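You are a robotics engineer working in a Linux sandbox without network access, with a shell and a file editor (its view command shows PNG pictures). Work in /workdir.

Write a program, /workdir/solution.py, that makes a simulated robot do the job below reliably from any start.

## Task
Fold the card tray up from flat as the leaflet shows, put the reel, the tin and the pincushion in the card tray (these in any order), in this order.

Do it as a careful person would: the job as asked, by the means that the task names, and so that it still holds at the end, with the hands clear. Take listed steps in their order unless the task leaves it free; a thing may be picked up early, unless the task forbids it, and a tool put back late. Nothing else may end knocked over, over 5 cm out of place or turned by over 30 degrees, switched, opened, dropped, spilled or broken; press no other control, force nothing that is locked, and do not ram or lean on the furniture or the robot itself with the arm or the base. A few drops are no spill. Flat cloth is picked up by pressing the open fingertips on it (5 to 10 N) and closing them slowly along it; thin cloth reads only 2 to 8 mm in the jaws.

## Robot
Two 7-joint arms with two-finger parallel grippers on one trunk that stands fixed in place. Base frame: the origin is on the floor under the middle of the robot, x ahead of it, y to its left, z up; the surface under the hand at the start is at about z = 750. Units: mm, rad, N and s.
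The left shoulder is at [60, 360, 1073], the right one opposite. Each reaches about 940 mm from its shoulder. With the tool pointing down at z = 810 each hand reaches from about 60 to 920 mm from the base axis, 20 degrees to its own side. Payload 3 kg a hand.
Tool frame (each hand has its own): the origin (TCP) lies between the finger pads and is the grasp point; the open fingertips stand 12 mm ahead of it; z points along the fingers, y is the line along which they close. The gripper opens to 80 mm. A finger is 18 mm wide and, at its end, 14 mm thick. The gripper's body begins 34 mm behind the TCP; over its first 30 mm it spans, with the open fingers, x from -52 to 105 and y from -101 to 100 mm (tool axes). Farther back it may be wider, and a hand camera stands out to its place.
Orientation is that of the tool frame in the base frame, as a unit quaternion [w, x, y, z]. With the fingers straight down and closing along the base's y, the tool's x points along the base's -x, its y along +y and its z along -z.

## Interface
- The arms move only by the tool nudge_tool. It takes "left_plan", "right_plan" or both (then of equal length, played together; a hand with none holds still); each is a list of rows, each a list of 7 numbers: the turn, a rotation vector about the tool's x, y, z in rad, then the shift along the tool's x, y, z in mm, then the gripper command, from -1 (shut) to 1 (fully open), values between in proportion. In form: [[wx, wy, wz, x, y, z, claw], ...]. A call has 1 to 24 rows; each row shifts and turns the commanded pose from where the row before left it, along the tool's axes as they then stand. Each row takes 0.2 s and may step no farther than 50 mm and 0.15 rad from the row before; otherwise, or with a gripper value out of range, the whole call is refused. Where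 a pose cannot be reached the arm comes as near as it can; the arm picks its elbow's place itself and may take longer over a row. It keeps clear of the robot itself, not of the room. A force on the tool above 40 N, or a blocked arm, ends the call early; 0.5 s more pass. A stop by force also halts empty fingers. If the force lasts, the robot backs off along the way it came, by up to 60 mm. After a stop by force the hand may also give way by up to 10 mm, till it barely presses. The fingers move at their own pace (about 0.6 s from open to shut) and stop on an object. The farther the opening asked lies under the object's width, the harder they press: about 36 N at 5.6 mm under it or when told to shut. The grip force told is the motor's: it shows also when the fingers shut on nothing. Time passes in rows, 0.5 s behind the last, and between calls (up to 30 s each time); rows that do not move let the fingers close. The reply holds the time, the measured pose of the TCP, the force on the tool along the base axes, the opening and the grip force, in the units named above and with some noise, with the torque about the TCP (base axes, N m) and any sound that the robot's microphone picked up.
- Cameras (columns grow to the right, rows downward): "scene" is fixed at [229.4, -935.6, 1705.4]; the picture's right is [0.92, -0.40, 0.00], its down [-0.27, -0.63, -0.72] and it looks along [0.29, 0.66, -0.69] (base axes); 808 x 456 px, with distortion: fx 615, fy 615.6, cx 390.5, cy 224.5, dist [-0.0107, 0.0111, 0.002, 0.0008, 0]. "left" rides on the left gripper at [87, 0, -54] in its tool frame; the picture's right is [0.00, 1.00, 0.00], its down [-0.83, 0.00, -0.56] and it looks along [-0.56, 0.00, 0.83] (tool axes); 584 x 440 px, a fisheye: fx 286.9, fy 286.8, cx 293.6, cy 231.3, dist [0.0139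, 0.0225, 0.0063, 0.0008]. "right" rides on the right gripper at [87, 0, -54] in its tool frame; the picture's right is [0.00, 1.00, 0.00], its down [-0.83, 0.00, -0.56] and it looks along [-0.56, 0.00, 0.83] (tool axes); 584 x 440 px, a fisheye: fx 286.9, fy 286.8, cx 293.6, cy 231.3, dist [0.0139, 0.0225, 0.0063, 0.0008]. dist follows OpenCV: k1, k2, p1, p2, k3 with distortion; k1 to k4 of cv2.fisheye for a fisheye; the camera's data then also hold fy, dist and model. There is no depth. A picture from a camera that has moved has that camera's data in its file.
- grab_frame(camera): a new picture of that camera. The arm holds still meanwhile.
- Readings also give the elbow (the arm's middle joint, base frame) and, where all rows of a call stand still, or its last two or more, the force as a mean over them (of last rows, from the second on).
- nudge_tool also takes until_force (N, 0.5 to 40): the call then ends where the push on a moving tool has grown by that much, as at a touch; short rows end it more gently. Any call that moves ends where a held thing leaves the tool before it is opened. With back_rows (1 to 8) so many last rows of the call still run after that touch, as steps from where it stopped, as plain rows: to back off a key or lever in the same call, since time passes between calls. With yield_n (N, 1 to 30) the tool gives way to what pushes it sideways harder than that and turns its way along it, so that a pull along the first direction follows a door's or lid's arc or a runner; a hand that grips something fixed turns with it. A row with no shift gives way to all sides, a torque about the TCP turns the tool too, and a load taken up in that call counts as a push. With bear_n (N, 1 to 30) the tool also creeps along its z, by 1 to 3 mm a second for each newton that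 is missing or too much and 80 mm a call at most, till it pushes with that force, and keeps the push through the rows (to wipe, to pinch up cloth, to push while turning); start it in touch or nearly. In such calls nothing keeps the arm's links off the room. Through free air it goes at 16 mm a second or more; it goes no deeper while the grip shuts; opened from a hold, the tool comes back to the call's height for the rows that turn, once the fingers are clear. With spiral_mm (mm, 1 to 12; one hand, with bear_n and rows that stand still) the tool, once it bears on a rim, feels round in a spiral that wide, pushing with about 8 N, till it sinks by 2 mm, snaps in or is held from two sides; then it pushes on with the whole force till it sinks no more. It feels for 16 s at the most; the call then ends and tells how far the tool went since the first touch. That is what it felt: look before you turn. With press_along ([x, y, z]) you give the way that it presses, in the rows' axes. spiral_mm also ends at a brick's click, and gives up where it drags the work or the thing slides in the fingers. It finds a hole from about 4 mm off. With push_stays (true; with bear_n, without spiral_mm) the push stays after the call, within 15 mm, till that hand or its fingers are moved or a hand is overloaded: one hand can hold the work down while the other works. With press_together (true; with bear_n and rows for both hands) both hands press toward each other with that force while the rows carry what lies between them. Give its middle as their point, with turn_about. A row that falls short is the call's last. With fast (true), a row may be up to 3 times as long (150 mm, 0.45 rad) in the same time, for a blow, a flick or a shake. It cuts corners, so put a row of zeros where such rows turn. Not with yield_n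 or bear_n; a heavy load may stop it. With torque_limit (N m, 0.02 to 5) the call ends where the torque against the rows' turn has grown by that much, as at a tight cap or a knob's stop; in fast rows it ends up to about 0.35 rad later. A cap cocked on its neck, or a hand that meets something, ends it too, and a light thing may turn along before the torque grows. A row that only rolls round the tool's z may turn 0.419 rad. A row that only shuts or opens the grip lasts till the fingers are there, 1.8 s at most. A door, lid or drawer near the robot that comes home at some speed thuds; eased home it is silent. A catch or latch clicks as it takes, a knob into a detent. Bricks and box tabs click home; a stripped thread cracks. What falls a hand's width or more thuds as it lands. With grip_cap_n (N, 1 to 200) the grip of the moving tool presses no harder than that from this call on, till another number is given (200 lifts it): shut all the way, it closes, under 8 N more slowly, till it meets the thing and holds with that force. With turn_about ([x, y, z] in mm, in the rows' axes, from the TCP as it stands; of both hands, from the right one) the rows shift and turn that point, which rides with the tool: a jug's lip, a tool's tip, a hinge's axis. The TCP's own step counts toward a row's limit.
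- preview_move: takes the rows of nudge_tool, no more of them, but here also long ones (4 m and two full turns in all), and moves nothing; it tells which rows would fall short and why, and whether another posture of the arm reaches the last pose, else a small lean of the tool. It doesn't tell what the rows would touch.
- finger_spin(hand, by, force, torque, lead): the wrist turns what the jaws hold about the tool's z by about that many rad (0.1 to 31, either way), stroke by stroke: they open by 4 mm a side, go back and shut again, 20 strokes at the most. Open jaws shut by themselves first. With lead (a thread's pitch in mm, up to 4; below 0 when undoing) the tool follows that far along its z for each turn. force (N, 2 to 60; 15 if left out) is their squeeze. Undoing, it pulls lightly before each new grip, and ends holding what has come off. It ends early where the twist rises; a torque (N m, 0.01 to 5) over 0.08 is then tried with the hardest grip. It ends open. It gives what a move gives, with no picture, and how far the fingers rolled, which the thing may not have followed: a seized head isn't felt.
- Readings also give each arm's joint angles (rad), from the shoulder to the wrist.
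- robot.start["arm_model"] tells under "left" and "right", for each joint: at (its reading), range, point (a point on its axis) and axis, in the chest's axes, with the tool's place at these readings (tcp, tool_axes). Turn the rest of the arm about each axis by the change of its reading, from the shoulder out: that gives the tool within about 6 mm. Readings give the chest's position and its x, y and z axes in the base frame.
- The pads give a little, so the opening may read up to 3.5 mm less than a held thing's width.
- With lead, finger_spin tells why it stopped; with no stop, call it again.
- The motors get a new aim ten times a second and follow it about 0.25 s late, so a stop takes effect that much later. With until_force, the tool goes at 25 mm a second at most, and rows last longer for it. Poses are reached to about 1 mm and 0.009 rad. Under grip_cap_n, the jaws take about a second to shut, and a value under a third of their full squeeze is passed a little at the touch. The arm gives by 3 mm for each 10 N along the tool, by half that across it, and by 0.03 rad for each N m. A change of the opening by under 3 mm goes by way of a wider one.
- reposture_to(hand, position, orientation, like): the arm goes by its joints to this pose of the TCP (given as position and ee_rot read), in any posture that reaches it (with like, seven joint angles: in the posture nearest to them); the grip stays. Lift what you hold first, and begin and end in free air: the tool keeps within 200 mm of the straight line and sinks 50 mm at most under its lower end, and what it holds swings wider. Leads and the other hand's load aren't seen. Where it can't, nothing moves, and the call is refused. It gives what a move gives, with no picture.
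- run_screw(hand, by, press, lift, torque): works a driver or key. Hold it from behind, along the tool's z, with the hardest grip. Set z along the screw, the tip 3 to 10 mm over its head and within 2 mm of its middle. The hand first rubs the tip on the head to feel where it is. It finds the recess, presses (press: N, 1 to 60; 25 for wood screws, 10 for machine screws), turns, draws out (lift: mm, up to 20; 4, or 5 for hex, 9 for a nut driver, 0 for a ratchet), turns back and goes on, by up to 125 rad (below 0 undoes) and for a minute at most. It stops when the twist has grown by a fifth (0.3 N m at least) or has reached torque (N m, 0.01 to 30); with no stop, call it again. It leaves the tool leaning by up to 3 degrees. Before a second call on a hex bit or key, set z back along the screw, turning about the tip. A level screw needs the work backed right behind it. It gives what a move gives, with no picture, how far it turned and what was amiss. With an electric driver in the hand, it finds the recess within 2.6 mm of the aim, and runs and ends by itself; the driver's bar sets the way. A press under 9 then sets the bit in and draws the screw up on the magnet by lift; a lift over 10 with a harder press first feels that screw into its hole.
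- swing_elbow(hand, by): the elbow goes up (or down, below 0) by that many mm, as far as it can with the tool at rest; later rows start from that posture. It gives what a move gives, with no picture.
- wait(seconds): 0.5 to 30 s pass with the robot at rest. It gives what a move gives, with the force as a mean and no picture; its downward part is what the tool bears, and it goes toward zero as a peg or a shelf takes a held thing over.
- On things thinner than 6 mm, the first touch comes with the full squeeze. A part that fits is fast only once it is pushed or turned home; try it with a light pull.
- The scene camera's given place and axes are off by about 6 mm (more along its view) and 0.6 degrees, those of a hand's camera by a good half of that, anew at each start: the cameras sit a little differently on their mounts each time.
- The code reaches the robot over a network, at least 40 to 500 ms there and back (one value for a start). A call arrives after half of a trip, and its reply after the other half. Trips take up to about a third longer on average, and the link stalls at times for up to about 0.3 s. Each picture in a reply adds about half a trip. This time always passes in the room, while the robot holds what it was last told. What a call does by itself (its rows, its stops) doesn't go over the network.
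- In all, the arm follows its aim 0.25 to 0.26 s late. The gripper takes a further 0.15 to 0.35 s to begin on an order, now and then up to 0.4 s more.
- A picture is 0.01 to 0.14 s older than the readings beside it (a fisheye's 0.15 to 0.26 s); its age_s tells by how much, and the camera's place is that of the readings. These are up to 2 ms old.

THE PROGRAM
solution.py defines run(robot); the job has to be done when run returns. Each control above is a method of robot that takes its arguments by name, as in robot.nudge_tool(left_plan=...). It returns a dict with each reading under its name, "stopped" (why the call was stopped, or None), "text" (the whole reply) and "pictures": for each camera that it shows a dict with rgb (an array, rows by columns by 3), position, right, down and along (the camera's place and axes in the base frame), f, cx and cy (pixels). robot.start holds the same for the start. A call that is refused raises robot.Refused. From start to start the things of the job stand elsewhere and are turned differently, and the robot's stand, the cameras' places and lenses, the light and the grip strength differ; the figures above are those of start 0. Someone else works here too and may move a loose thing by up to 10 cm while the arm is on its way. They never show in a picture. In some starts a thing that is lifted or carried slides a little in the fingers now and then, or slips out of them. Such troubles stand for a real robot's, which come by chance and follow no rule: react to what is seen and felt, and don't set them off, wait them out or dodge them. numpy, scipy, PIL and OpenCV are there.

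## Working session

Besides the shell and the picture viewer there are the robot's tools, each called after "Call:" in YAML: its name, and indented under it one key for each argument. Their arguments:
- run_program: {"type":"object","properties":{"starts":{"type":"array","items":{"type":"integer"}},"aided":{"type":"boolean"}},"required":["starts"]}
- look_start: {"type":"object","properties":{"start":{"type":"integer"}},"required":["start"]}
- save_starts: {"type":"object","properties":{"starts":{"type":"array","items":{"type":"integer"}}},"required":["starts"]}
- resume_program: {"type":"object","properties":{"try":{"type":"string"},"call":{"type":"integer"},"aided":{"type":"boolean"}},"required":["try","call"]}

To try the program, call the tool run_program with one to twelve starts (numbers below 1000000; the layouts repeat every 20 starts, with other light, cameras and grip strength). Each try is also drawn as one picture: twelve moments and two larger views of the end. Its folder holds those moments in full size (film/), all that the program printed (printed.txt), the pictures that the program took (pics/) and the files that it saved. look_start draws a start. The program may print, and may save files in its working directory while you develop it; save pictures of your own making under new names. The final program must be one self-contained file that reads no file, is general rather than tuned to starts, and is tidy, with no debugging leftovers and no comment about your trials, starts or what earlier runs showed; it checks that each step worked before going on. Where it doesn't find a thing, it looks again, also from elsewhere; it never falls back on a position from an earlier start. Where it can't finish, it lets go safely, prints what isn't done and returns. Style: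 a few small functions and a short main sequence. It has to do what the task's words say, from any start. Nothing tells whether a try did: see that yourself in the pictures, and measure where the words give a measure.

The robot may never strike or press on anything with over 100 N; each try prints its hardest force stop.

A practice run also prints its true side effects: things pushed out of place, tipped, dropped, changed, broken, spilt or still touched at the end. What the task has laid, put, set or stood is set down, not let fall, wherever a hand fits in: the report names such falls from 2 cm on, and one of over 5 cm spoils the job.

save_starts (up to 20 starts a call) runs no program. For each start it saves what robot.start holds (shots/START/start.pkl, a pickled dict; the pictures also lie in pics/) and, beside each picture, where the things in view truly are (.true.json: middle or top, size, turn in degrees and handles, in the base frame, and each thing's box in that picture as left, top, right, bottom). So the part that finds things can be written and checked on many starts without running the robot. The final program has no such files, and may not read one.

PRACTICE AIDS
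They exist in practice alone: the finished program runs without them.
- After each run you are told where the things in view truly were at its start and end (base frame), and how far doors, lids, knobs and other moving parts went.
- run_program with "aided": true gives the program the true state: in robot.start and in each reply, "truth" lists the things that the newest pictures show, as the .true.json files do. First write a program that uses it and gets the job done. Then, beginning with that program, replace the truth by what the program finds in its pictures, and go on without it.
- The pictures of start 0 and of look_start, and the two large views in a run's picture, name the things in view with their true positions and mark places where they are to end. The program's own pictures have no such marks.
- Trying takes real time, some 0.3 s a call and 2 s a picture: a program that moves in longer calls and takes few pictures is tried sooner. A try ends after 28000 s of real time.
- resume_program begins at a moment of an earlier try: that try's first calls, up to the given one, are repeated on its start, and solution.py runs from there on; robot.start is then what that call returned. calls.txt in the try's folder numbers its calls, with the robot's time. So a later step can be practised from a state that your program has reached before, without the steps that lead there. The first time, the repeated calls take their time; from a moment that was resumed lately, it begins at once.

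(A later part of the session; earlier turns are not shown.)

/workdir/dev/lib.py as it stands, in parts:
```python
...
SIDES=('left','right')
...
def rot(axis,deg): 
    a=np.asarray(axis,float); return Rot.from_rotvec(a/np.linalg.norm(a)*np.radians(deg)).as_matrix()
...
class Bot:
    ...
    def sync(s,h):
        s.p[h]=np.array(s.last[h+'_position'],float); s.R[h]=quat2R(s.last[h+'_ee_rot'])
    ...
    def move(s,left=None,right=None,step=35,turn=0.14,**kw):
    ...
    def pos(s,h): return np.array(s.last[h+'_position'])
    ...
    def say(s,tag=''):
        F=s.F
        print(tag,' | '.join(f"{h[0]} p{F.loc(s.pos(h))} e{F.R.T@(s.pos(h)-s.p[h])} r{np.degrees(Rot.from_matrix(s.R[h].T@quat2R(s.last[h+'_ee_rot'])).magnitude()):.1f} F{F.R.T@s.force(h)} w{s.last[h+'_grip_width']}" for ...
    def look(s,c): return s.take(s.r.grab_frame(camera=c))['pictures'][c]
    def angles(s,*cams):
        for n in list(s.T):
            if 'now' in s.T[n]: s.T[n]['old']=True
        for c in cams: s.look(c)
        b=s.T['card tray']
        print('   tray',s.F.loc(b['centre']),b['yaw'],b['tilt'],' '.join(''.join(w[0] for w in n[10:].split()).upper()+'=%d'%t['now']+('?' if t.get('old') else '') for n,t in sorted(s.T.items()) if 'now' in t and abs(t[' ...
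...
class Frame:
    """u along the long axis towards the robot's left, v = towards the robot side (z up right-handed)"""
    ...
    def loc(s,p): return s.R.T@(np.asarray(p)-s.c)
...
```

View /workdir/pics/v.png

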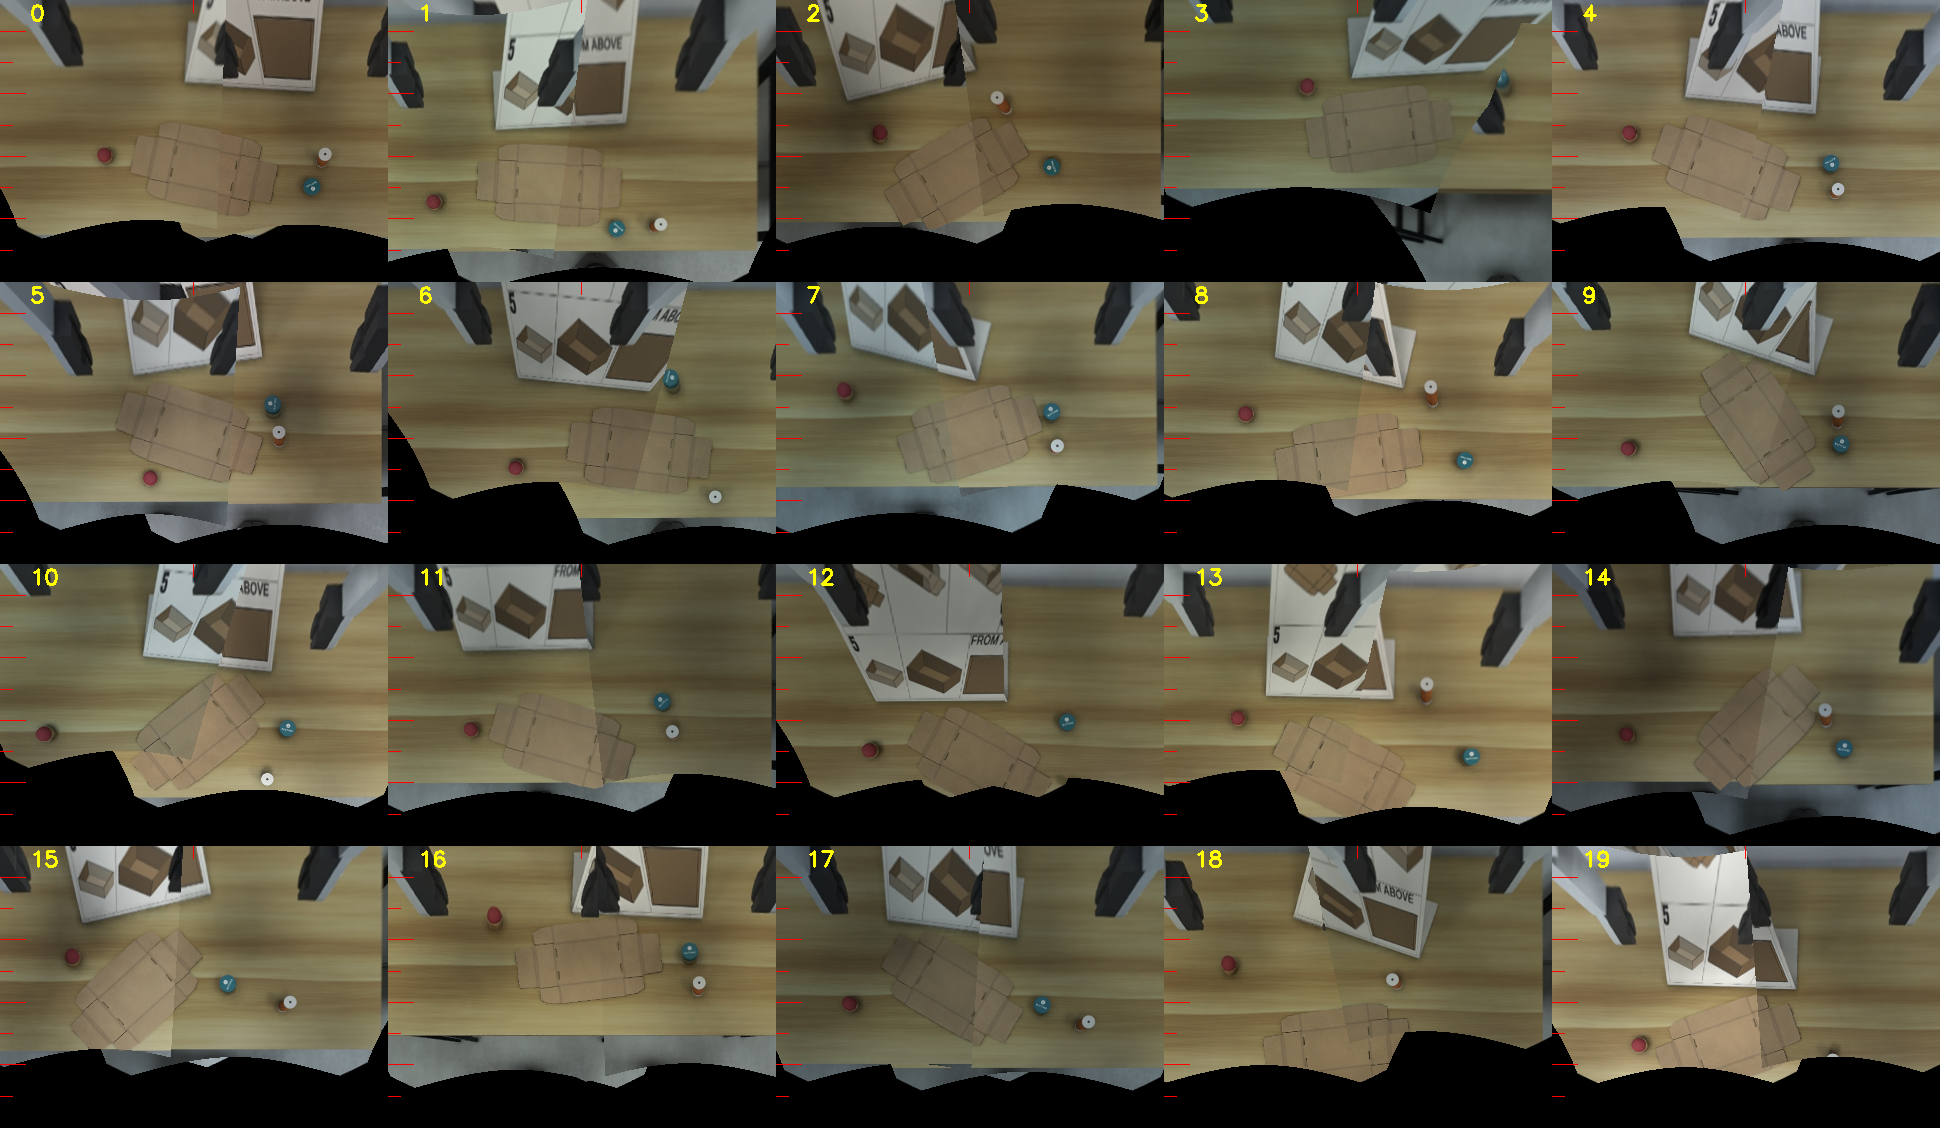

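```bash
cd /workdir; ls; ls dev runs; cat dev/lib.py; cat dev/ops.py; cat dev/e4.py; cat dev/mk.sh dev/head.sh; cat dev/cam.py
```

```text
dev
pics
runs
shots
solution.py
start0
dev:
cam.py
e1.py
e2.py
e3.py
e4.py
e5.py
head.sh
lib.py
mk.sh
ops.py
top.py

runs:
002_start0
003_start0
004_start0
005_start0
006_start0
007_start0
008_start0
009_start0
010_start0
011_start0
012_start0
013_start0
014_start0
import numpy as np, cv2
from scipy.spatial.transform import Rotation as Rot
np.set_printoptions(precision=1,suppress=True,linewidth=160)
SIDES=('left','right')
def quat2R(q): return Rot.from_quat([q[1],q[2],q[3],q[0]]).as_matrix()
def R2quat(R):
    q=Rot.from_matrix(R).as_quat(); return [float(q[3]),float(q[0]),float(q[1]),float(q[2])]
def rot(axis,deg): 
    a=np.asarray(axis,float); return Rot.from_rotvec(a/np.linalg.norm(a)*np.radians(deg)).as_matrix()
DOWN=np.diag([-1.,1,-1])
def down(deg): return rot([0,0,1],deg)@DOWN
class Bot:
    verbose=160
    def __init__(s,robot):
        s.r=robot; s.last=robot.start; s.p={}; s.R={}; s.claw={}; s.T={}
        for h in SIDES:
            s.sync(h); s.claw[h]=float(np.clip(s.last[h+'_grip_width']/40-1,-1,1))
        s.take(robot.start)
    def sync(s,h):
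        s.p[h]=np.array(s.last[h+'_position'],float); s.R[h]=quat2R(s.last[h+'_ee_rot'])
    def take(s,rep):
        if 'left_position' in rep: s.last=rep
        t=rep.get('truth')
        if t:
            if isinstance(t,dict): t=t.get('things',t)
            for x in t: s.T[x['name']]=x
        return rep
    def rows(s,h,way,step,turn):
        p,R,c=s.p[h],s.R[h],s.claw[h]; segs=[]
        for w in way:
            q=p if w[0] is None else np.asarray(w[0],float); Q=R if w[1] is None else w[1]
            d=c if len(w)<3 or w[2] is None else w[2]/40-1
            rv=Rot.from_matrix(R.T@Q).as_rotvec()
            n=max(1,int(np.ceil(max(np.linalg.norm(q-p)/step,np.linalg.norm(rv)/turn)-1e-6)))
            segs.append((p,R,c,q,rv,d,n)); p,R,c=q,Q,d
        return segs
    def move(s,left=None,right=None,step=35,turn=0.14,**kw):
        ways={h:w for h,w in (('left',left),('right',right)) if w}
        segs={h:s.rows(h,w,step,turn) for h,w in ways.items()}
        m=max(len(v) for v in segs.values()); poses={h:[] for h in ways}
        for i in range(m):
            n=max(v[i][6] for v in segs.values() if i<len(v))
            for h,v in segs.items():
                if i>=len(v): poses[h]+= [poses[h][-1]]*n; continue
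                p,R,c,q,rv,d,_=v[i]
                poses[h]+=[(p+(q-p)*k/n,R@Rot.from_rotvec(rv*k/n).as_matrix(),c+(d-c)*k/n) for k in range(1,n+1)]
        N=len(next(iter(poses.values())))
        for a in range(0,N,24):
            plans={}
            for h in poses:
                rows=[]
                for q,Q,d in poses[h][a:a+24]:
                    rows.append([float(x) for x in [*Rot.from_matrix(s.R[h].T@Q).as_rotvec(),*(s.R[h].T@(q-s.p[h])),np.clip(d,-1,1)]])
                    s.p[h],s.R[h],s.claw[h]=q,Q,d
                plans[h+'_plan']=rows
            rep=s.take(s.r.nudge_tool(**plans,**kw))
            ex=[l for l in rep['text'].split('\n') if not l.startswith(('stops so far','left_','right_','clock','chest','left joints allow','right joints allow')) and 'as much as was asked' not in l]
            if ex and s.verbose: print('  TEXT',[l[:s.verbose] for l in ex])
            if any('short' in l for l in ex): s.say('SHORT'); raise SystemExit
            if rep['stopped']:
                print('  stopped:',rep['stopped'][:90]) if 'as much as was asked' not in rep['stopped'] else None
                for h in poses: s.sync(h)
                return rep
        for h in poses:
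            if 'bear_n' not in kw and np.linalg.norm(s.force(h))<2.2 and np.linalg.norm(s.pos(h)-s.p[h])>2.8: s.p[h]=s.pos(h)
        return rep
    def pos(s,h): return np.array(s.last[h+'_position'])
    def force(s,h): return np.array(s.last[h+'_contact_force'])
    def say(s,tag=''):
        F=s.F
        print(tag,' | '.join(f"{h[0]} p{F.loc(s.pos(h))} e{F.R.T@(s.pos(h)-s.p[h])} r{np.degrees(Rot.from_matrix(s.R[h].T@quat2R(s.last[h+'_ee_rot'])).magnitude()):.1f} F{F.R.T@s.force(h)} w{s.last[h+'_grip_width']}" for h in SIDES))
    def look(s,c): return s.take(s.r.grab_frame(camera=c))['pictures'][c]
    def angles(s,*cams):
        for n in list(s.T):
            if 'now' in s.T[n]: s.T[n]['old']=True
        for c in cams: s.look(c)
        b=s.T['card tray']
        print('   tray',s.F.loc(b['centre']),b['yaw'],b['tilt'],' '.join(''.join(w[0] for w in n[10:].split()).upper()+'=%d'%t['now']+('?' if t.get('old') else '') for n,t in sorted(s.T.items()) if 'now' in t and abs(t['now'])>0.6))
    def one(s,h,tag=''):
        F=s.F; print(tag,f"p{F.loc(s.pos(h))} F{F.R.T@s.force(h)} w{s.last[h+'_grip_width']}",end='')
    def hold(s,h,n=15):
        s.move(**{h:[(None,None)]*4},bear_n=n,push_stays=True); s.sync(h)
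class Frame:
    """u along the long axis towards the robot's left, v = towards the robot side (z up right-handed)"""
    def __init__(s,c,yaw,z=750.):
        yaw=yaw%180; s.yaw=yaw; s.c=np.array([c[0],c[1],z]); s.R=rot([0,0,1],yaw)
        s.u,s.v=s.R[:,0],s.R[:,1]
    def __call__(s,u,v,z): return s.c+s.R@np.array([u,v,z],float)
    def loc(s,p): return s.R.T@(np.asarray(p)-s.c)
    def down(s,deg=0): return down(s.yaw-90+deg)
H=[(None,None)]
TIP=12.3
def reframe(b,*cams):
    for c in cams: b.look(c)
    t=b.T['card tray']; b.F=Frame(t['centre'],t['yaw']); return b.F
def sd(a): return np.sin(np.radians(a))
def cd(a): return np.cos(np.radians(a))
def side(h): return 1 if h=='left' else -1
def other(h): return 'right' if h=='left' else 'left'
def across(F,h): return F.down(-90*side(h))
def up(b,h,z=130):
    p=b.pos(h).copy(); b.sync(h); p[2]=750+z; b.move(**{h:[(p,None)]})
def lean(F,h,d): return rot(F.v,d*side(h))@across(F,h)
def press_at(b,h,u,v,n=24,l=8):
    F=b.F
    b.move(**{h:[(F(u,v,110),lean(F,h,l),80),(F(u,v,20),None)]})
    b.move(**{h:H*4},bear_n=n,push_stays=True,press_along=[float(x) for x in b.R[h].T@[0,0,-1]]); b.sync(h); b.say('hold')
def swing(b,h,out,r,a0,a1,P,seg=25,tag=''):
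    """carry a panel's edge, at radius r, from a0 to a1 pushing towards its hinge"""
    n=int(np.ceil((a1-a0)/seg)); Z=np.array([0,0,1.])
    pt=lambda a:r*(out*cd(a)+Z*sd(a))
    for k in range(n):
        s,e=a0+(a1-a0)*k/n,a0+(a1-a0)*(k+1)/n; p0=b.p[h].copy()
        d=-pt((s+e)/2)/r
        b.move(**{h:[(p0+pt(a)-pt(s),None) for a in np.linspace(s,e,7)[1:]]+H*2},bear_n=P,press_along=[float(x) for x in b.R[h].T@d])
        b.one(h,f'{tag}{e:.0f}'); b.angles(h)
def bear(b,h,d,P,n=5):
    b.move(**{h:H*n},bear_n=P,press_along=[float(x) for x in b.R[h].T@d]); b.sync(h)
def table_touch(b,h):
    b.move(**{h:[(b.p[h]-[0,0,20],None)]},step=3,until_force=2); b.sync(h); return b.pos(h)[2]-750
def lift_wall(b,h,s,U,P=12):
    F=b.F
    b.move(**{h:[(F(U,s*146,110),across(F,h),0),(F(U,s*146,20),None)]})
    z0=table_touch(b,h)
    b.move(**{h:[(F(U,s*141,z0),None)]},step=2)
    bear(b,h,-s*F.v,P); b.one(h,'edge'); print()
    swing(b,h,s*F.v,58,0,36,P,seg=18,tag='lift')
    b.sync(h); b.move(**{h:[(b.p[h]+s*F.v*15+[0,0,-8],None),(b.p[h]+s*F.v*35+[0,0,-8],None)]},step=8); up(b,h,110); b.angles(h)
def bend_wall(b,h,s,U,P=5):
    F=b.F
    b.move(**{h:[(F(U,s*146,110),across(F,h),0),(F(U,s*146,TIP+3),None),(F(U,s*139,TIP+3),None)]})
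    bear(b,h,-s*F.v,P); b.one(h,'edge'); b.angles(h)
    swing(b,h,s*F.v,58,14,80,P,seg=22,tag='bend'); b.sync(h)
    arc=lambda a,r=46:(F(U,s*(66.5+1.5*sd(a)+r*cd(a)+13.5),1.5-1.5*cd(a)+r*sd(a)+TIP),None)
    b.move(**{h:[arc(a) for a in (90,100,110,120,128)]+H*2},step=6); b.one(h,'over'); b.angles(h)
    b.move(**{h:[arc(a) for a in (135,142,150)]},step=2,until_force=3); b.move(**{h:H*3}); b.one(h,'stop'); b.angles(h)
    b.move(**{h:H*20}); b.one(h,'dwell'); b.angles(h)
    b.move(**{h:[arc(a) for a in (120,105,90)]+[(F(U,s*115,58),None)]},step=10); up(b,h,110); b.angles(h)
def fold_ear(b,h,s,r=42):
    F=b.F; e=side(h)
    def arc(a):
        m=13.5*abs(cd(a))+9*sd(a)+1.5
        return (F(e*(105+r*cd(a)+m*sd(a)),s*(76-r*sd(a)+m*cd(a)),36+TIP),None)
    b.move(**{h:[(F(e*147,s*112,110),across(F,h),0),(F(e*147,s*112,48),None)]})
    for seq in ((0,15,30,45),(60,75,90),(105,120,130),(140,)):
        b.move(**{h:[arc(a) for a in seq]+H*3},step=7); b.one(h,f'ear{seq[-1]}'); b.angles(h)
    b.move(**{h:H*12})
    b.move(**{h:[arc(a) for a in (120,100,80,60,45)]},step=12); up(b,h,110); b.angles(h)

def pry(b,h,s,U,A=32,G=13,N=20):
    F=b.F; R0=rot(F.u,-s*1.0)@across(F,h)
    b.move(**{h:[(F(U,s*90,110),R0,80),(F(U,s*90,19),None)]})
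    b.move(**{h:H*4},bear_n=N,push_stays=True); b.one(h,'down'); print()
    b.move(**{h:[(None,None,55)]+H*3},grip_cap_n=G); b.one(h,'shut'); print(b.last[h+'_finger_force'],end=''); b.angles(h)
    p0=b.p[h].copy(); w0=b.last[h+'_grip_width']
    def pose(a):
        w=w0-a*0.2
        off=lambda w:s*F.v*(w/2+13.5)+np.array([0,0,TIP])
        Q=rot(F.u,s*a); return (p0-off(w0)+Q@off(w),Q@R0)
    for a0 in np.linspace(0,A,4)[:-1]:
        b.move(**{h:[pose(a) for a in np.linspace(a0,a0+A/3,5)[1:]]+H*2}); b.one(h,'pry'); b.angles(h)
    b.move(**{h:[pose(a) for a in np.linspace(A,12,5)[1:]]}); b.one(h,'back'); b.angles(h)
    b.move(**{h:[(None,None,80)]+H*2},grip_cap_n=200);b.one(h,'open'); b.angles(h)
    b.move(**{h:[(b.p[h]+[0,0,25]+s*F.v*3,None),(F(U,s*95,110),across(F,h))]}); b.angles(h)
def run(robot):
    b=Bot(robot); F=reframe(b)
    b.move(right=[(F(-100,0,200),across(F,'right'),80)],left=[(F(260,0,200),across(F,'left'),80)])
    for s in (1,-1):
        pry(b,'right',s,-20); reframe(b)
    press_at(b,'left',208,0); reframe(b,'right')
    for s in (1,-1):
        bend_wall(b,'right',s,60); reframe(b)
    for s in (1,-1):
        fold_ear(b,'right',s); reframe(b)
    b.look('scene')
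#!/bin/bash
cat /workdir/dev/lib.py "$@" > /workdir/solution.py
#!/bin/bash
f=$(ls -d /workdir/runs/* | tail -1)/printed.txt; n=$(wc -c <$f); head -c $(( n>2900 ? n-2900 : 0 )) $f
import numpy as np, cv2, json, pickle
def project(pic, P):
    P=np.asarray(P,float); d=P-np.asarray(pic['position'])
    x=d@np.asarray(pic['right']); y=d@np.asarray(pic['down']); z=d@np.asarray(pic['along'])
    k=np.asarray(pic['dist'])
    if pic['model']=='fisheye':
        r=np.hypot(x,y)+1e-9; t=np.arctan2(r,z); t2=t*t
        s=t*(1+t2*(k[0]+t2*(k[1]+t2*(k[2]+t2*k[3]))))/r
        u,v=x*s,y*s
    else:
        z=np.maximum(z,1e-3);a,b=x/z,y/z; r2=a*a+b*b
        g=1+r2*(k[0]+r2*(k[1]+r2*k[4]))
        u=a*g+2*k[2]*a*b+k[3]*(r2+2*a*a); v=b*g+k[2]*(r2+2*b*b)+2*k[3]*a*b
    return np.stack([pic['f']*u+pic['cx'],pic['fy']*v+pic['cy']],-1)
def rectify(pic,c,yaw,z,hx,hy,res):
    xs=np.arange(-hx,hx,res); ys=np.arange(hy,-hy,-res)
    X,Y=np.meshgrid(xs,ys); ca,sa=np.cos(yaw),np.sin(yaw)
    P=np.stack([c[0]+ca*X-sa*Y,c[1]+sa*X+ca*Y,np.full_like(X,z)],-1)
    uv=project(pic,P).astype(np.float32)
    return cv2.remap(pic['rgb'],uv[...,0],uv[...,1],cv2.INTER_CUBIC)
def truth(i):
    T={}
    for c in ['scene','left','right']:
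        for t in json.load(open(f'/workdir/shots/{i}/pics/000_{c}.true.json'))['things']: T[t['name']]=t
    return T
def start(i): return pickle.load(open(f'/workdir/shots/{i}/start.pkl','rb'))
def loadpic(p):
    d=json.load(open(p.replace('.png','.json'))); d['rgb']=cv2.imread(p)[...,::-1].copy(); return d
```

View /workdir/start0/pics/000_scene.png

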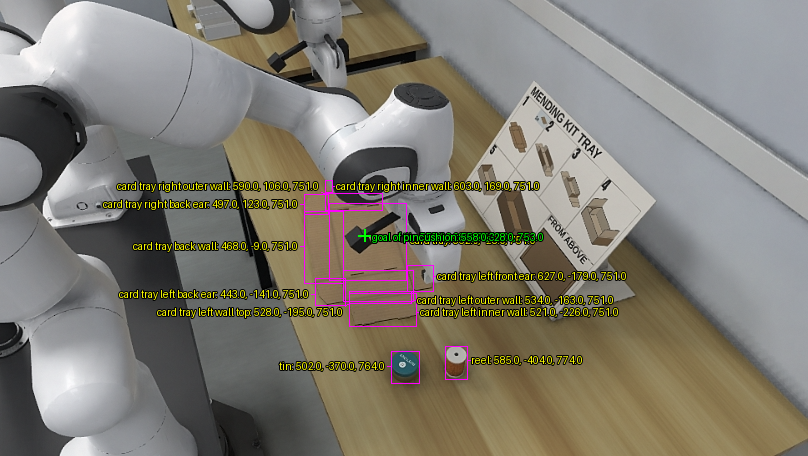

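View /workdir/start0/pics/000_left.png

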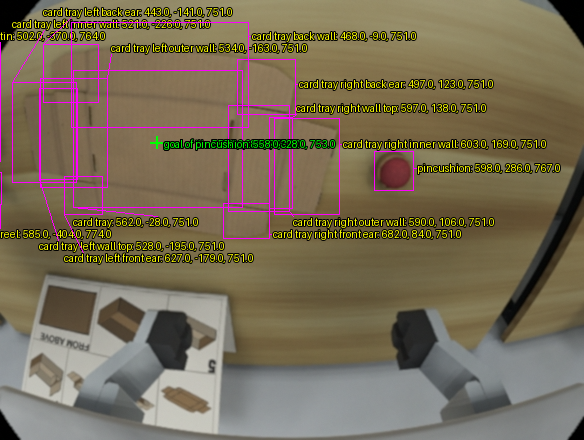

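```bash
cd /workdir; cat > dev/ops2.py <<'EOF'
H=[(None,None)]
TIP=12.3
Z=np.array([0,0,1.])
def reframe(b,*cams):
    for c in cams: b.look(c)
    t=b.T['card tray']; b.F=Frame(t['centre'],t['yaw']); return b.F
def sd(a): return np.sin(np.radians(a))
def cd(a): return np.cos(np.radians(a))
def side(h): return 1 if h=='left' else -1
def other(h): return 'right' if h=='left' else 'left'
def wall(F,h): return -side(h)*(1 if F.yaw>90 else -1)
def facing(x,lean=0):
    """tool down, camera towards x; the top leans towards x by lean"""
    x=np.asarray(x,float); R=np.column_stack([x,np.cross(-Z,x),-Z])
    return rot(np.cross(Z,x),lean)@R
def along(F,h,lean=0): return facing(wall(F,h)*F.v,lean)
def across(F,h,lean=0): return facing(side(h)*F.u,lean)
def up(b,h,z=130):
    p=b.pos(h).copy(); b.sync(h); p[2]=750+z; b.move(**{h:[(p,None)]})
def bear(b,h,d,P,n=5,**kw):
    b.move(**{h:H*n},bear_n=P,press_along=[float(x) for x in b.R[h].T@d],**kw); b.sync(h)
def table_touch(b,h):
    b.move(**{h:[(b.p[h]-[0,0,20],None)]},step=3,until_force=2); b.sync(h); return b.pos(h)[2]-750
def drag(b,h,G):
    F=b.F
    b.move(**{h:[(F(0,0,110),along(G,h) @ np.eye(3),80),(F(0,0,60),rot(Z,F.yaw-G.yaw)@along(G,h)),(F(0,0,20),None)]})
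    b.move(**{h:H*4},bear_n=14); b.say('down')
    p=b.p[h]+G.c-F.c
    b.move(**{h:[(p,along(G,h))]+H*2},bear_n=14,step=12,turn=0.06); b.say('dragged')
    up(b,h,130); b.angles(h)
EOF
cat > dev/e6.py <<'EOF'
def run(robot):
    b=Bot(robot); F=reframe(b); G=Frame((540,-20),60)
    b.move(right=[(G(-60,-260,200),facing(-G.u),80),(None,along(G,'right'))])
    drag(b,'left',G); F=reframe(b); print(F.c,F.yaw)
    S={h:wall(F,h) for h in SIDES}
    b.move(**{h:[(F(0,S[h]*146,110),along(F,h,-3),80),(F(0,S[h]*146,20),None)] for h in SIDES})
    z0={h:table_touch(b,h) for h in SIDES}; print(z0)
    b.move(**{h:[(F(0,S[h]*137,z0[h]+0.2),None)] for h in SIDES},step=3); b.say('near')
    b.move(**{h:H*8 for h in SIDES},bear_n=25,press_together=True); b.say('pressed'); b.angles('left')
    for k in range(4):
        b.move(**{h:[(b.p[h]+Z*8,None)]+H*3 for h in SIDES},step=2,bear_n=25,press_together=True); b.say('lift'); b.angles('left','right')
    b.look('scene')
EOF
dev/mk.sh dev/ops2.py dev/e6.py
```

```text
(no output)
```

Call:
run_program:
  starts: [0]
  aided: true

```text
start 0: the program ran to its end; ended at 34 s after 25 calls; force stops 0; side effects: kit tray front is still touched; kit tray back is still touched; picture: runs/015_start0/film.png
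truly, at the start (base frame, mm): card tray middle [562.0, -28.0, 751.0], turned 78.0 degrees; reel middle [585.0, -404.0, 774.0], turned -109.0 degrees; card tray inside top [558.0, -28.0, 753.0], turned 78.0 degrees; tin middle [502.0, -370.0, 764.0], turned 116.0 degrees; pincushion middle [598.0, 286.0, 767.0], turned 129.0 degrees; card tray left inner wall middle [521.0, -226.0, 751.0], turned to 0.0 degrees (shut 90.0, open 0.0); card tray right wall top middle [597.0, 138.0, 751.0], turned to 0.0 degrees (shut 90.0, open 0.0); card tray right inner wall middle [603.0, 169.0, 751.0], turned to 0.0 degrees (shut 90.0, open 0.0); card tray right outer wall middle [590.0, 106.0, 751.0], turned to 0.0 degrees (shut 90.0, open 0.0); card tray right back ear middle [497.0, 123.0, 751.0], turned to 0.0 degrees (shut 90.0, open 0.0); card tray left wall top middle [528.0, -195.0, 751.0], turned to 0.0 degrees (shut 90.0, open 0.0); card tray left outer wall middle [534.0, -163.0, 751.0], turned to 0.0 degrees (shut 90.0, open 0.0); card tray left front ear middle [627.0, -179.0, 751.0], turned to 0.0 degrees (shut 90.0, open 0.0); card tray right front ear middle [682.0, 84.0, 751.0], turned to 0.0 degrees (shut 90.0, open 0.0); card tray left back ear middle [443.0, -141.0, 751.0], turned to 0.0 degrees (shut 90.0, open 0.0); card tray back wall middle [468.0, -9.0, 751.0], turned to 0.0 degrees (shut 90.0, open 0.0)
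truly, at the end (base frame, mm): card tray middle [557.0, -27.0, 751.0], turned 76.0 degrees; reel middle [585.0, -404.0, 774.0], turned -109.0 degrees; card tray inside top [553.0, -26.0, 753.0], turned 76.0 degrees; tin middle [502.0, -370.0, 764.0], turned 116.0 degrees; pincushion middle [598.0, 286.0, 767.0], turned 129.0 degrees; card tray back wall middle [469.0, -5.0, 767.0], turned to 32.9 degrees (shut 90.0, open 0.0); card tray front wall middle [641.0, -48.0, 772.0], turned to 44.2 degrees (shut 90.0, open 0.0); card tray right back ear middle [503.0, 126.0, 767.0], turned to 0.1 degrees (shut 90.0, open 0.0); card tray left front ear middle [607.0, -179.0, 771.0], turned to 0.0 degrees (shut 90.0, open 0.0); card tray left back ear middle [437.0, -135.0, 767.0], turned to 0.0 degrees (shut 90.0, open 0.0); card tray right front ear middle [674.0, 82.0, 771.0], turned to 0.0 degrees (shut 90.0, open 0.0); card tray left outer wall middle [523.0, -160.0, 752.0], turned to 0.2 degrees (shut 90.0, open 0.0); card tray right outer wall middle [591.0, 106.0, 752.0], turned to 0.0 degrees (shut 90.0, open 0.0); card tray left wall top middle [515.0, -192.0, 752.0], turned to -0.0 degrees (shut 90.0, open 0.0); card tray right wall top middle [598.0, 138.0, 752.0], turned to 0.0 degrees (shut 90.0, open 0.0); card tray left inner wall middle [507.0, -223.0, 752.0], turned to -0.0 degrees (shut 90.0, open 0.0)
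truly, parts that move: card tray left inner wall turns from 90 (shut) to 0 (open) degrees: 0 at the start, 0 to 0 on the way, -0 at the end; card tray right wall top turns from 90 (shut) to 0 (open) degrees: 0 at the start, 0 to 0 on the way, 0 at the end; card tray right inner wall turns from 90 (shut) to 0 (open) degrees: 0 at the start, 0 to 0 on the way, -0 at the end; card tray right outer wall turns from 90 (shut) to 0 (open) degrees: 0 at the start, 0 to 0 on the way, 0 at the end; card tray right back ear turns from 90 (shut) to 0 (open) degrees: 0 at the start, 0 to 0.1 on the way, 0.1 at the end; card tray left wall top turns from 90 (shut) to 0 (open) degrees: 0 at the start, 0 to 0 on the way, -0 at the end; card tray left outer wall turns from 90 (shut) to 0 (open) degrees: 0 at the start, 0 to 0.2 on the way, 0.2 at the end; card tray left front ear turns from 90 (shut) to 0 (open) degrees: 0 at the start, 0 to 0 on the way, 0 at the end
down l p[-1.1 -0.3 15.2] e[-1.1 -0.3 -4.8] r0.4 F[ 1.1  4.7 13.6] w80.2 | r p[-133.8 -204.7  200.6] e[0.4 0.9 0.6] r0.1 F[0.2 0.1 0. ] w79.7
dragged l p[ 2.2 19.2 15.1] e[-1.1 -4.  -4.9] r0.9 F[-1.4 -4.8 14.4] w80.2 | r p[-133.7 -204.9  200.4] e[0.4 0.7 0.4] r0.0 F[-0.   0.7  0.2] w79.7
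   tray [1.3 8.4 1. ] 76.0 0 
[554. -25. 750.] 76.0
{'left': np.float64(13.0), 'right': np.float64(13.0)}
near l p[  0.3 136.4  13.6] e[ 0.3 -0.6  0.4] r0.0 F[0.1 0.2 0.2] w80.2 | r p[  -0.4 -136.4   12.8] e[-0.4  0.6 -0.4] r0.1 F[ 1.  -1.2 -0.6] w79.7
pressed l p[  0.5 132.2  13.2] e[ 0.5 -4.8  0. ] r1.2 F[ 1.8 28.   9.6] w80.0 | r p[  -4.1 -132.    16.7] e[-4.1  5.   3.5] r1.3 F[ -0.1 -23.4  -0.2] w79.7
   tray [-2.2  0.5  3. ] 75.0 1 BW=0
lift l p[  0.1 131.   16.6] e[ 0.1 -6.  -4.6] r1.5 F[ 1.2 25.  -0.3] w79.8 | r p[  -4.1 -132.3   25.1] e[-4.1  4.7  3.9] r1.4 F[ -0.1 -25.4   0.1] w79.7
   tray [-1.9 -0.5  4. ] 75.0 2 BW=4 FW=5
lift l p[  0.1 129.4  24.9] e[ 0.1 -7.6 -4.3] r1.3 F[-0.4 24.   1.3] w79.8 | r p[  -3.2 -129.9   33.9] e[-3.2  7.1  4.7] r1.2 F[ -2.3 -23.1   2.6] w79.7
   tray [-1.7 -1.5  1. ] 76.0 0 BW=11 FW=20
lift l p[ -0.  125.3  34.4] e[ -0.  -11.7  -2.8] r1.3 F[ 1.9 28.   5.3] w79.8 | r p[  -2.6 -126.1   44.6] e[-2.6 10.9  7.4] r1.3 F[ -0.5 -22.2   7.7] w79.7
   tray [-1.5 -2.4  1. ] 76.0 0 BW=20 FW=32
lift l p[ -0.2 119.6  45.5] e[ -0.2 -17.4   0.3] r1.1 F[ 3.9 25.6 12.1] w79.8 | r p[  -2.4 -119.    54.2] e[-2.4 18.   9. ] r1.2 F[ -1.7 -18.8  10.7] w79.7
   tray [-1.2 -3.4  1. ] 76.0 0 BW=32 FW=44
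```

```bash
cd /workdir; cat >> dev/ops2.py <<'EOF'
def both(b,f,**kw): return b.move(**{h:f(h) for h in SIDES},**kw)
def syncall(b):
    for h in SIDES: b.sync(h)
def drag2(b,G,U=100):
    F=b.F
    both(b,lambda h:[(F(side(h)*(U+40),0,130),across(F,h,10),0),(F(side(h)*U,0,22),None)])
    both(b,lambda h:H*5,bear_n=6); b.say('down')
    n=int(max(np.linalg.norm(G.c-F.c)/12,abs(G.yaw-F.yaw)/4))+1
    Fs=[Frame(F.c+(G.c-F.c)*k/n,F.yaw+(G.yaw-F.yaw)*k/n) for k in range(1,n+1)]
    both(b,lambda h:[(K(*F.loc(b.p[h])),across(K,h,10)) for K in Fs]+H*2,bear_n=6); b.F=G; b.say('dragged')
    syncall(b); both(b,lambda h:[(b.p[h]+Z*30,None),(G(side(h)*150,0,150),None)]); b.angles('left','right')
def tipat(F,h,v,z,lean):
    """TCP pose which puts the inner corner of the fingertips at v,z"""
    R=along(F,h,lean); return (F(0,wall(F,h)*v,z)-R@np.array([-9,0,TIP]),R)
def crease(b):
    F=b.F; S={h:wall(F,h) for h in SIDES}
    both(b,lambda h:[(F(side(h)*90,S[h]*146,150),None,80),(F(0,S[h]*146,110),along(F,h,-3)),(F(0,S[h]*146,20),None)])
    z0={h:table_touch(b,h) for h in SIDES}; print(z0)
    both(b,lambda h:[(F(0,S[h]*137,z0[h]+0.2),None)],step=3); b.say('near')
    both(b,lambda h:H*8,bear_n=22,press_together=True); b.say('pressed'); b.angles('left')
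    both(b,lambda h:[(b.p[h]+Z*26,None)]+H*3,step=2,bear_n=22,press_together=True); b.say('lift'); b.angles('left','right')
    syncall(b); both(b,lambda h:[(F(0,S[h]*134,b.p[h][2]-750-12),None),(F(0,S[h]*146,20),None)],step=5); b.angles('left','right')
def overbend(b):
    F=b.F
    for seq in ([(130,3,0),(124,3,0),(121,13,0),(116,21,2)],[(110,28,4),(101,34,7),(88,35,12)],[(70,35,18),(55,35,22)],[(42,35,25)],[(36,35,25)],[(32,35,25)],[(29,34,25)]):
        both(b,lambda h:[tipat(F,h,*x) for x in seq]+H*2,step=5); b.say(str(seq[-1])); b.angles('left','right')
    both(b,lambda h:[tipat(F,h,70,35,20),tipat(F,h,100,35,15),tipat(F,h,110,110,10)],step=12); b.angles('left','right')
EOF
cat > dev/e6.py <<'EOF'
def run(robot):
    b=Bot(robot); F=reframe(b); G=Frame((540,-20),60)
    drag2(b,G); F=reframe(b); print(F.c,F.yaw)
    crease(b); reframe(b)
    overbend(b); reframe(b)
    b.look('scene')
EOF
dev/mk.sh dev/ops2.py dev/e6.py
```

```text
(no output)
```

Call:
run_program:
  starts: [0]
  aided: true

```text
start 0: the program ran to its end; ended at 50 s after 43 calls; force stops 0; side effects: none; picture: runs/016_start0/film.png
truly, at the start (base frame, mm): card tray middle [562.0, -28.0, 751.0], turned 78.0 degrees; reel middle [585.0, -404.0, 774.0], turned -109.0 degrees; card tray inside top [558.0, -28.0, 753.0], turned 78.0 degrees; tin middle [502.0, -370.0, 764.0], turned 116.0 degrees; pincushion middle [598.0, 286.0, 767.0], turned 129.0 degrees; card tray left inner wall middle [521.0, -226.0, 751.0], turned to 0.0 degrees (shut 90.0, open 0.0); card tray right wall top middle [597.0, 138.0, 751.0], turned to 0.0 degrees (shut 90.0, open 0.0); card tray right inner wall middle [603.0, 169.0, 751.0], turned to 0.0 degrees (shut 90.0, open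 0.0); card tray right outer wall middle [590.0, 106.0, 751.0], turned to 0.0 degrees (shut 90.0, open 0.0); card tray right back ear middle [497.0, 123.0, 751.0], turned to 0.0 degrees (shut 90.0, open 0.0); card tray left wall top middle [528.0, -195.0, 751.0], turned to 0.0 degrees (shut 90.0, open 0.0); card tray left outer wall middle [534.0, -163.0, 751.0], turned to 0.0 degrees (shut 90.0, open 0.0); card tray left front ear middle [627.0, -179.0, 751.0], turned to 0.0 degrees (shut 90.0, open 0.0); card tray right front ear middle [682.0, 84.0, 751.0], turned to 0.0 degrees (shut 90.0, open 0.0); card tray left back ear middle [443.0, -141.0, 751.0], turned to 0.0 degrees (shut 90.0, open 0.0); card tray back wall middle [468.0, -9.0, 751.0], turned to 0.0 degrees (shut 90.0, open 0.0)
truly, at the end (base frame, mm): card tray middle [554.0, -23.0, 751.0], turned 71.0 degrees; reel middle [585.0, -404.0, 774.0], turned -109.0 degrees; card tray inside top [550.0, -22.0, 753.0], turned 71.0 degrees; tin middle [502.0, -370.0, 764.0], turned 116.0 degrees; pincushion middle [598.0, 286.0, 767.0], turned 129.0 degrees; card tray front wall middle [644.0, -54.0, 752.0], turned to 1.1 degrees (shut 90.0, open 0.0); card tray back wall middle [463.0, 7.0, 752.0], turned to 1.1 degrees (shut 90.0, open 0.0); card tray right back ear middle [508.0, 134.0, 752.0], turned to -0.0 degrees (shut 90.0, open 0.0); card tray left front ear middle [599.0, -181.0, 752.0], turned to 0.0 degrees (shut 90.0, open 0.0); card tray right front ear middle [686.0, 74.0, 752.0], turned to 0.0 degrees (shut 90.0, open 0.0); card tray left back ear middle [421.0, -121.0, 752.0], turned to 0.1 degrees (shut 90.0, open 0.0); card tray right outer wall middle [598.0, 107.0, 752.0], turned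 to 0.0 degrees (shut 90.0, open 0.0); card tray left outer wall middle [509.0, -154.0, 752.0], turned to 0.1 degrees (shut 90.0, open 0.0); card tray right wall top middle [608.0, 137.0, 752.0], turned to -0.0 degrees (shut 90.0, open 0.0); card tray left wall top middle [499.0, -184.0, 752.0], turned to -0.0 degrees (shut 90.0, open 0.0); card tray right inner wall middle [618.0, 168.0, 752.0], turned to -0.0 degrees (shut 90.0, open 0.0)
truly, parts that move: card tray left inner wall turns from 90 (shut) to 0 (open) degrees: 0 at the start, 0 to 0 on the way, -0 at the end; card tray right wall top turns from 90 (shut) to 0 (open) degrees: 0 at the start, 0 to 0 on the way, -0 at the end; card tray right inner wall turns from 90 (shut) to 0 (open) degrees: 0 at the start, 0 to 0 on the way, -0 at the end; card tray right outer wall turns from 90 (shut) to 0 (open) degrees: 0 at the start, 0 to 0 on the way, 0 at the end; card tray right back ear turns from 90 (shut) to 0 (open) degrees: 0 at the start, 0 to 0 on the way, -0 at the end; card tray left wall top turns from 90 (shut) to 0 (open) degrees: 0 at the start, 0 to 0 on the way, -0 at the end; card tray left outer wall turns from 90 (shut) to 0 (open) degrees: 0 at the start, 0 to 0.1 on the way, 0.1 at the end; card tray left front ear turns from 90 (shut) to 0 (open) degrees: 0 at the start, 0 to 0 on the way, 0 at the end
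down l p[98.   1.6 16.5] e[-2.   1.6 -5.5] r0.3 F[0.3 3.  7.5] w0.0 | r p[-99.3  -0.3  16.4] e[ 0.7 -0.3 -5.6] r0.1 F[-1.1  1.4  6.2] w0.1
dragged l p[98.8  0.9 16.6] e[-1.2  0.9 -5.4] r0.1 F[1.1 1.5 5.6] w0.0 | r p[-99.1  -0.3  16.1] e[ 0.9 -0.3 -5.9] r0.5 F[-0.9 -3.3  5.8] w0.1
   tray [  2.7 -14.6   1. ] 71.0 0 
[554. -25. 750.] 71.0
{'left': np.float64(13.0), 'right': np.float64(12.899999999999977)}
near l p[  0.4 135.4  13.6] e[ 0.4 -1.6  0.4] r0.2 F[-0.2 -1.1  0. ] w79.7 | r p[   0.  -137.1   13.5] e[ 0.  -0.1  0.4] r0.0 F[ 0.1  0.3 -0.6] w79.6
pressed l p[ -0.9 130.7  13.5] e[-0.9 -6.3  0.3] r1.0 F[ 1.4 22.1  8.1] w79.8 | r p[  -2.2 -134.    16. ] e[-2.2  3.   2.9] r1.1 F[ -0.3 -21.3  -0.9] w79.7
   tray [-1.6 -1.6  3. ] 70.0 1 
lift l p[ -1.  130.1  36. ] e[-1.  -6.9 -3.2] r1.3 F[-0.3 21.1 -1. ] w79.8 | r p[  -2.4 -132.9   42.5] e[-2.4  4.1  3.4] r1.2 F[  0.2 -20.6   0.2] w79.7
   tray [-1.6 -1.6 19. ] 70.0 2 BW=9 FW=8
   tray [1.6 1.6 1. ] 71.0 0 BW=1 FW=1
(116, 21, 2) l p[ -0.4 124.6  32.9] e[-0.4 -0.9 -0.1] r1.0 F[ 0.4 -0.6 -0.5] w79.7 | r p[   0.1 -127.6   33.3] e[ 0.1 -2.2  0.3] r0.9 F[-0.1  0.2  0. ] w79.6
   tray [ 0.3 -0.9  1. ] 71.0 0 BW=1 FW=1
(88, 35, 12) l p[ 0.1 98.9 45.9] e[ 0.1 -0.4  0.7] r1.1 F[-0.6  0.1 -0.4] w79.7 | r p[  0.1 -99.9  45.8] e[ 0.1 -0.5  0.6] r1.1 F[ 0.5 -0.6 -0.4] w79.6
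   tray [ 0.3 -0.9  1. ] 71.0 0 BW=1 FW=1
(55, 35, 22) l p[-0.7 66.4 45.4] e[0. 0. 0.] r1.3 F[1.  0.1 0.1] w79.7 | r p[  0.1 -69.4  43.5] e[ 0.1 -1.5  0.5] r1.1 F[-0.4  0.7 -0.3] w79.6
   tray [ 0.3 -0.9  1. ] 71.0 0 BW=1 FW=1
(42, 35, 25) l p[ 1.5 55.2 42.6] e[ 1.5 -0.2  0.3] r1.2 F[0.2 0.2 0.1] w79.7 | r p[ -1.3 -57.   42.7] e[-1.3 -1.7  0.4] r1.1 F[-1.   0.6  0.4] w79.6
   tray [ 0.3 -0.9  1. ] 71.0 0 BW=1 FW=1
(36, 35, 25) l p[ 1.3 50.6 42.2] e[ 1.3  1.2 -0.1] r1.2 F[ 0.9  0.  -0.6] w79.7 | r p[ -1.  -50.9  42.8] e[-1.  -1.5  0.5] r1.1 F[ 0.4 -0.7 -0.7] w79.6
   tray [ 0.3 -0.9  1. ] 71.0 0 BW=1 FW=1
(32, 35, 25) l p[ 1.7 47.5 42.4] e[1.7 2.1 0.1] r1.2 F[-0.6 -0.2  0.1] w79.7 | r p[ -0.8 -46.9  42.7] e[-0.8 -1.6  0.4] r1.1 F[ 0.2 -0.2  0.1] w79.6
   tray [ 0.3 -0.9  1. ] 71.0 0 BW=1 FW=1
(29, 34, 25) l p[ 2.4 44.  41.3] e[0. 0. 0.] r1.2 F[-0.4  1.1 -0.4] w79.7 | r p[ -0.4 -44.7  41.6] e[-0.4 -2.3  0.3] r1.1 F[-0.8  0.1 -0.8] w79.6
   tray [ 0.3 -0.9  1. ] 71.0 0 BW=1 FW=1
   tray [ 0.3 -0.9  1. ] 71.0 0 BW=1 FW=1
```

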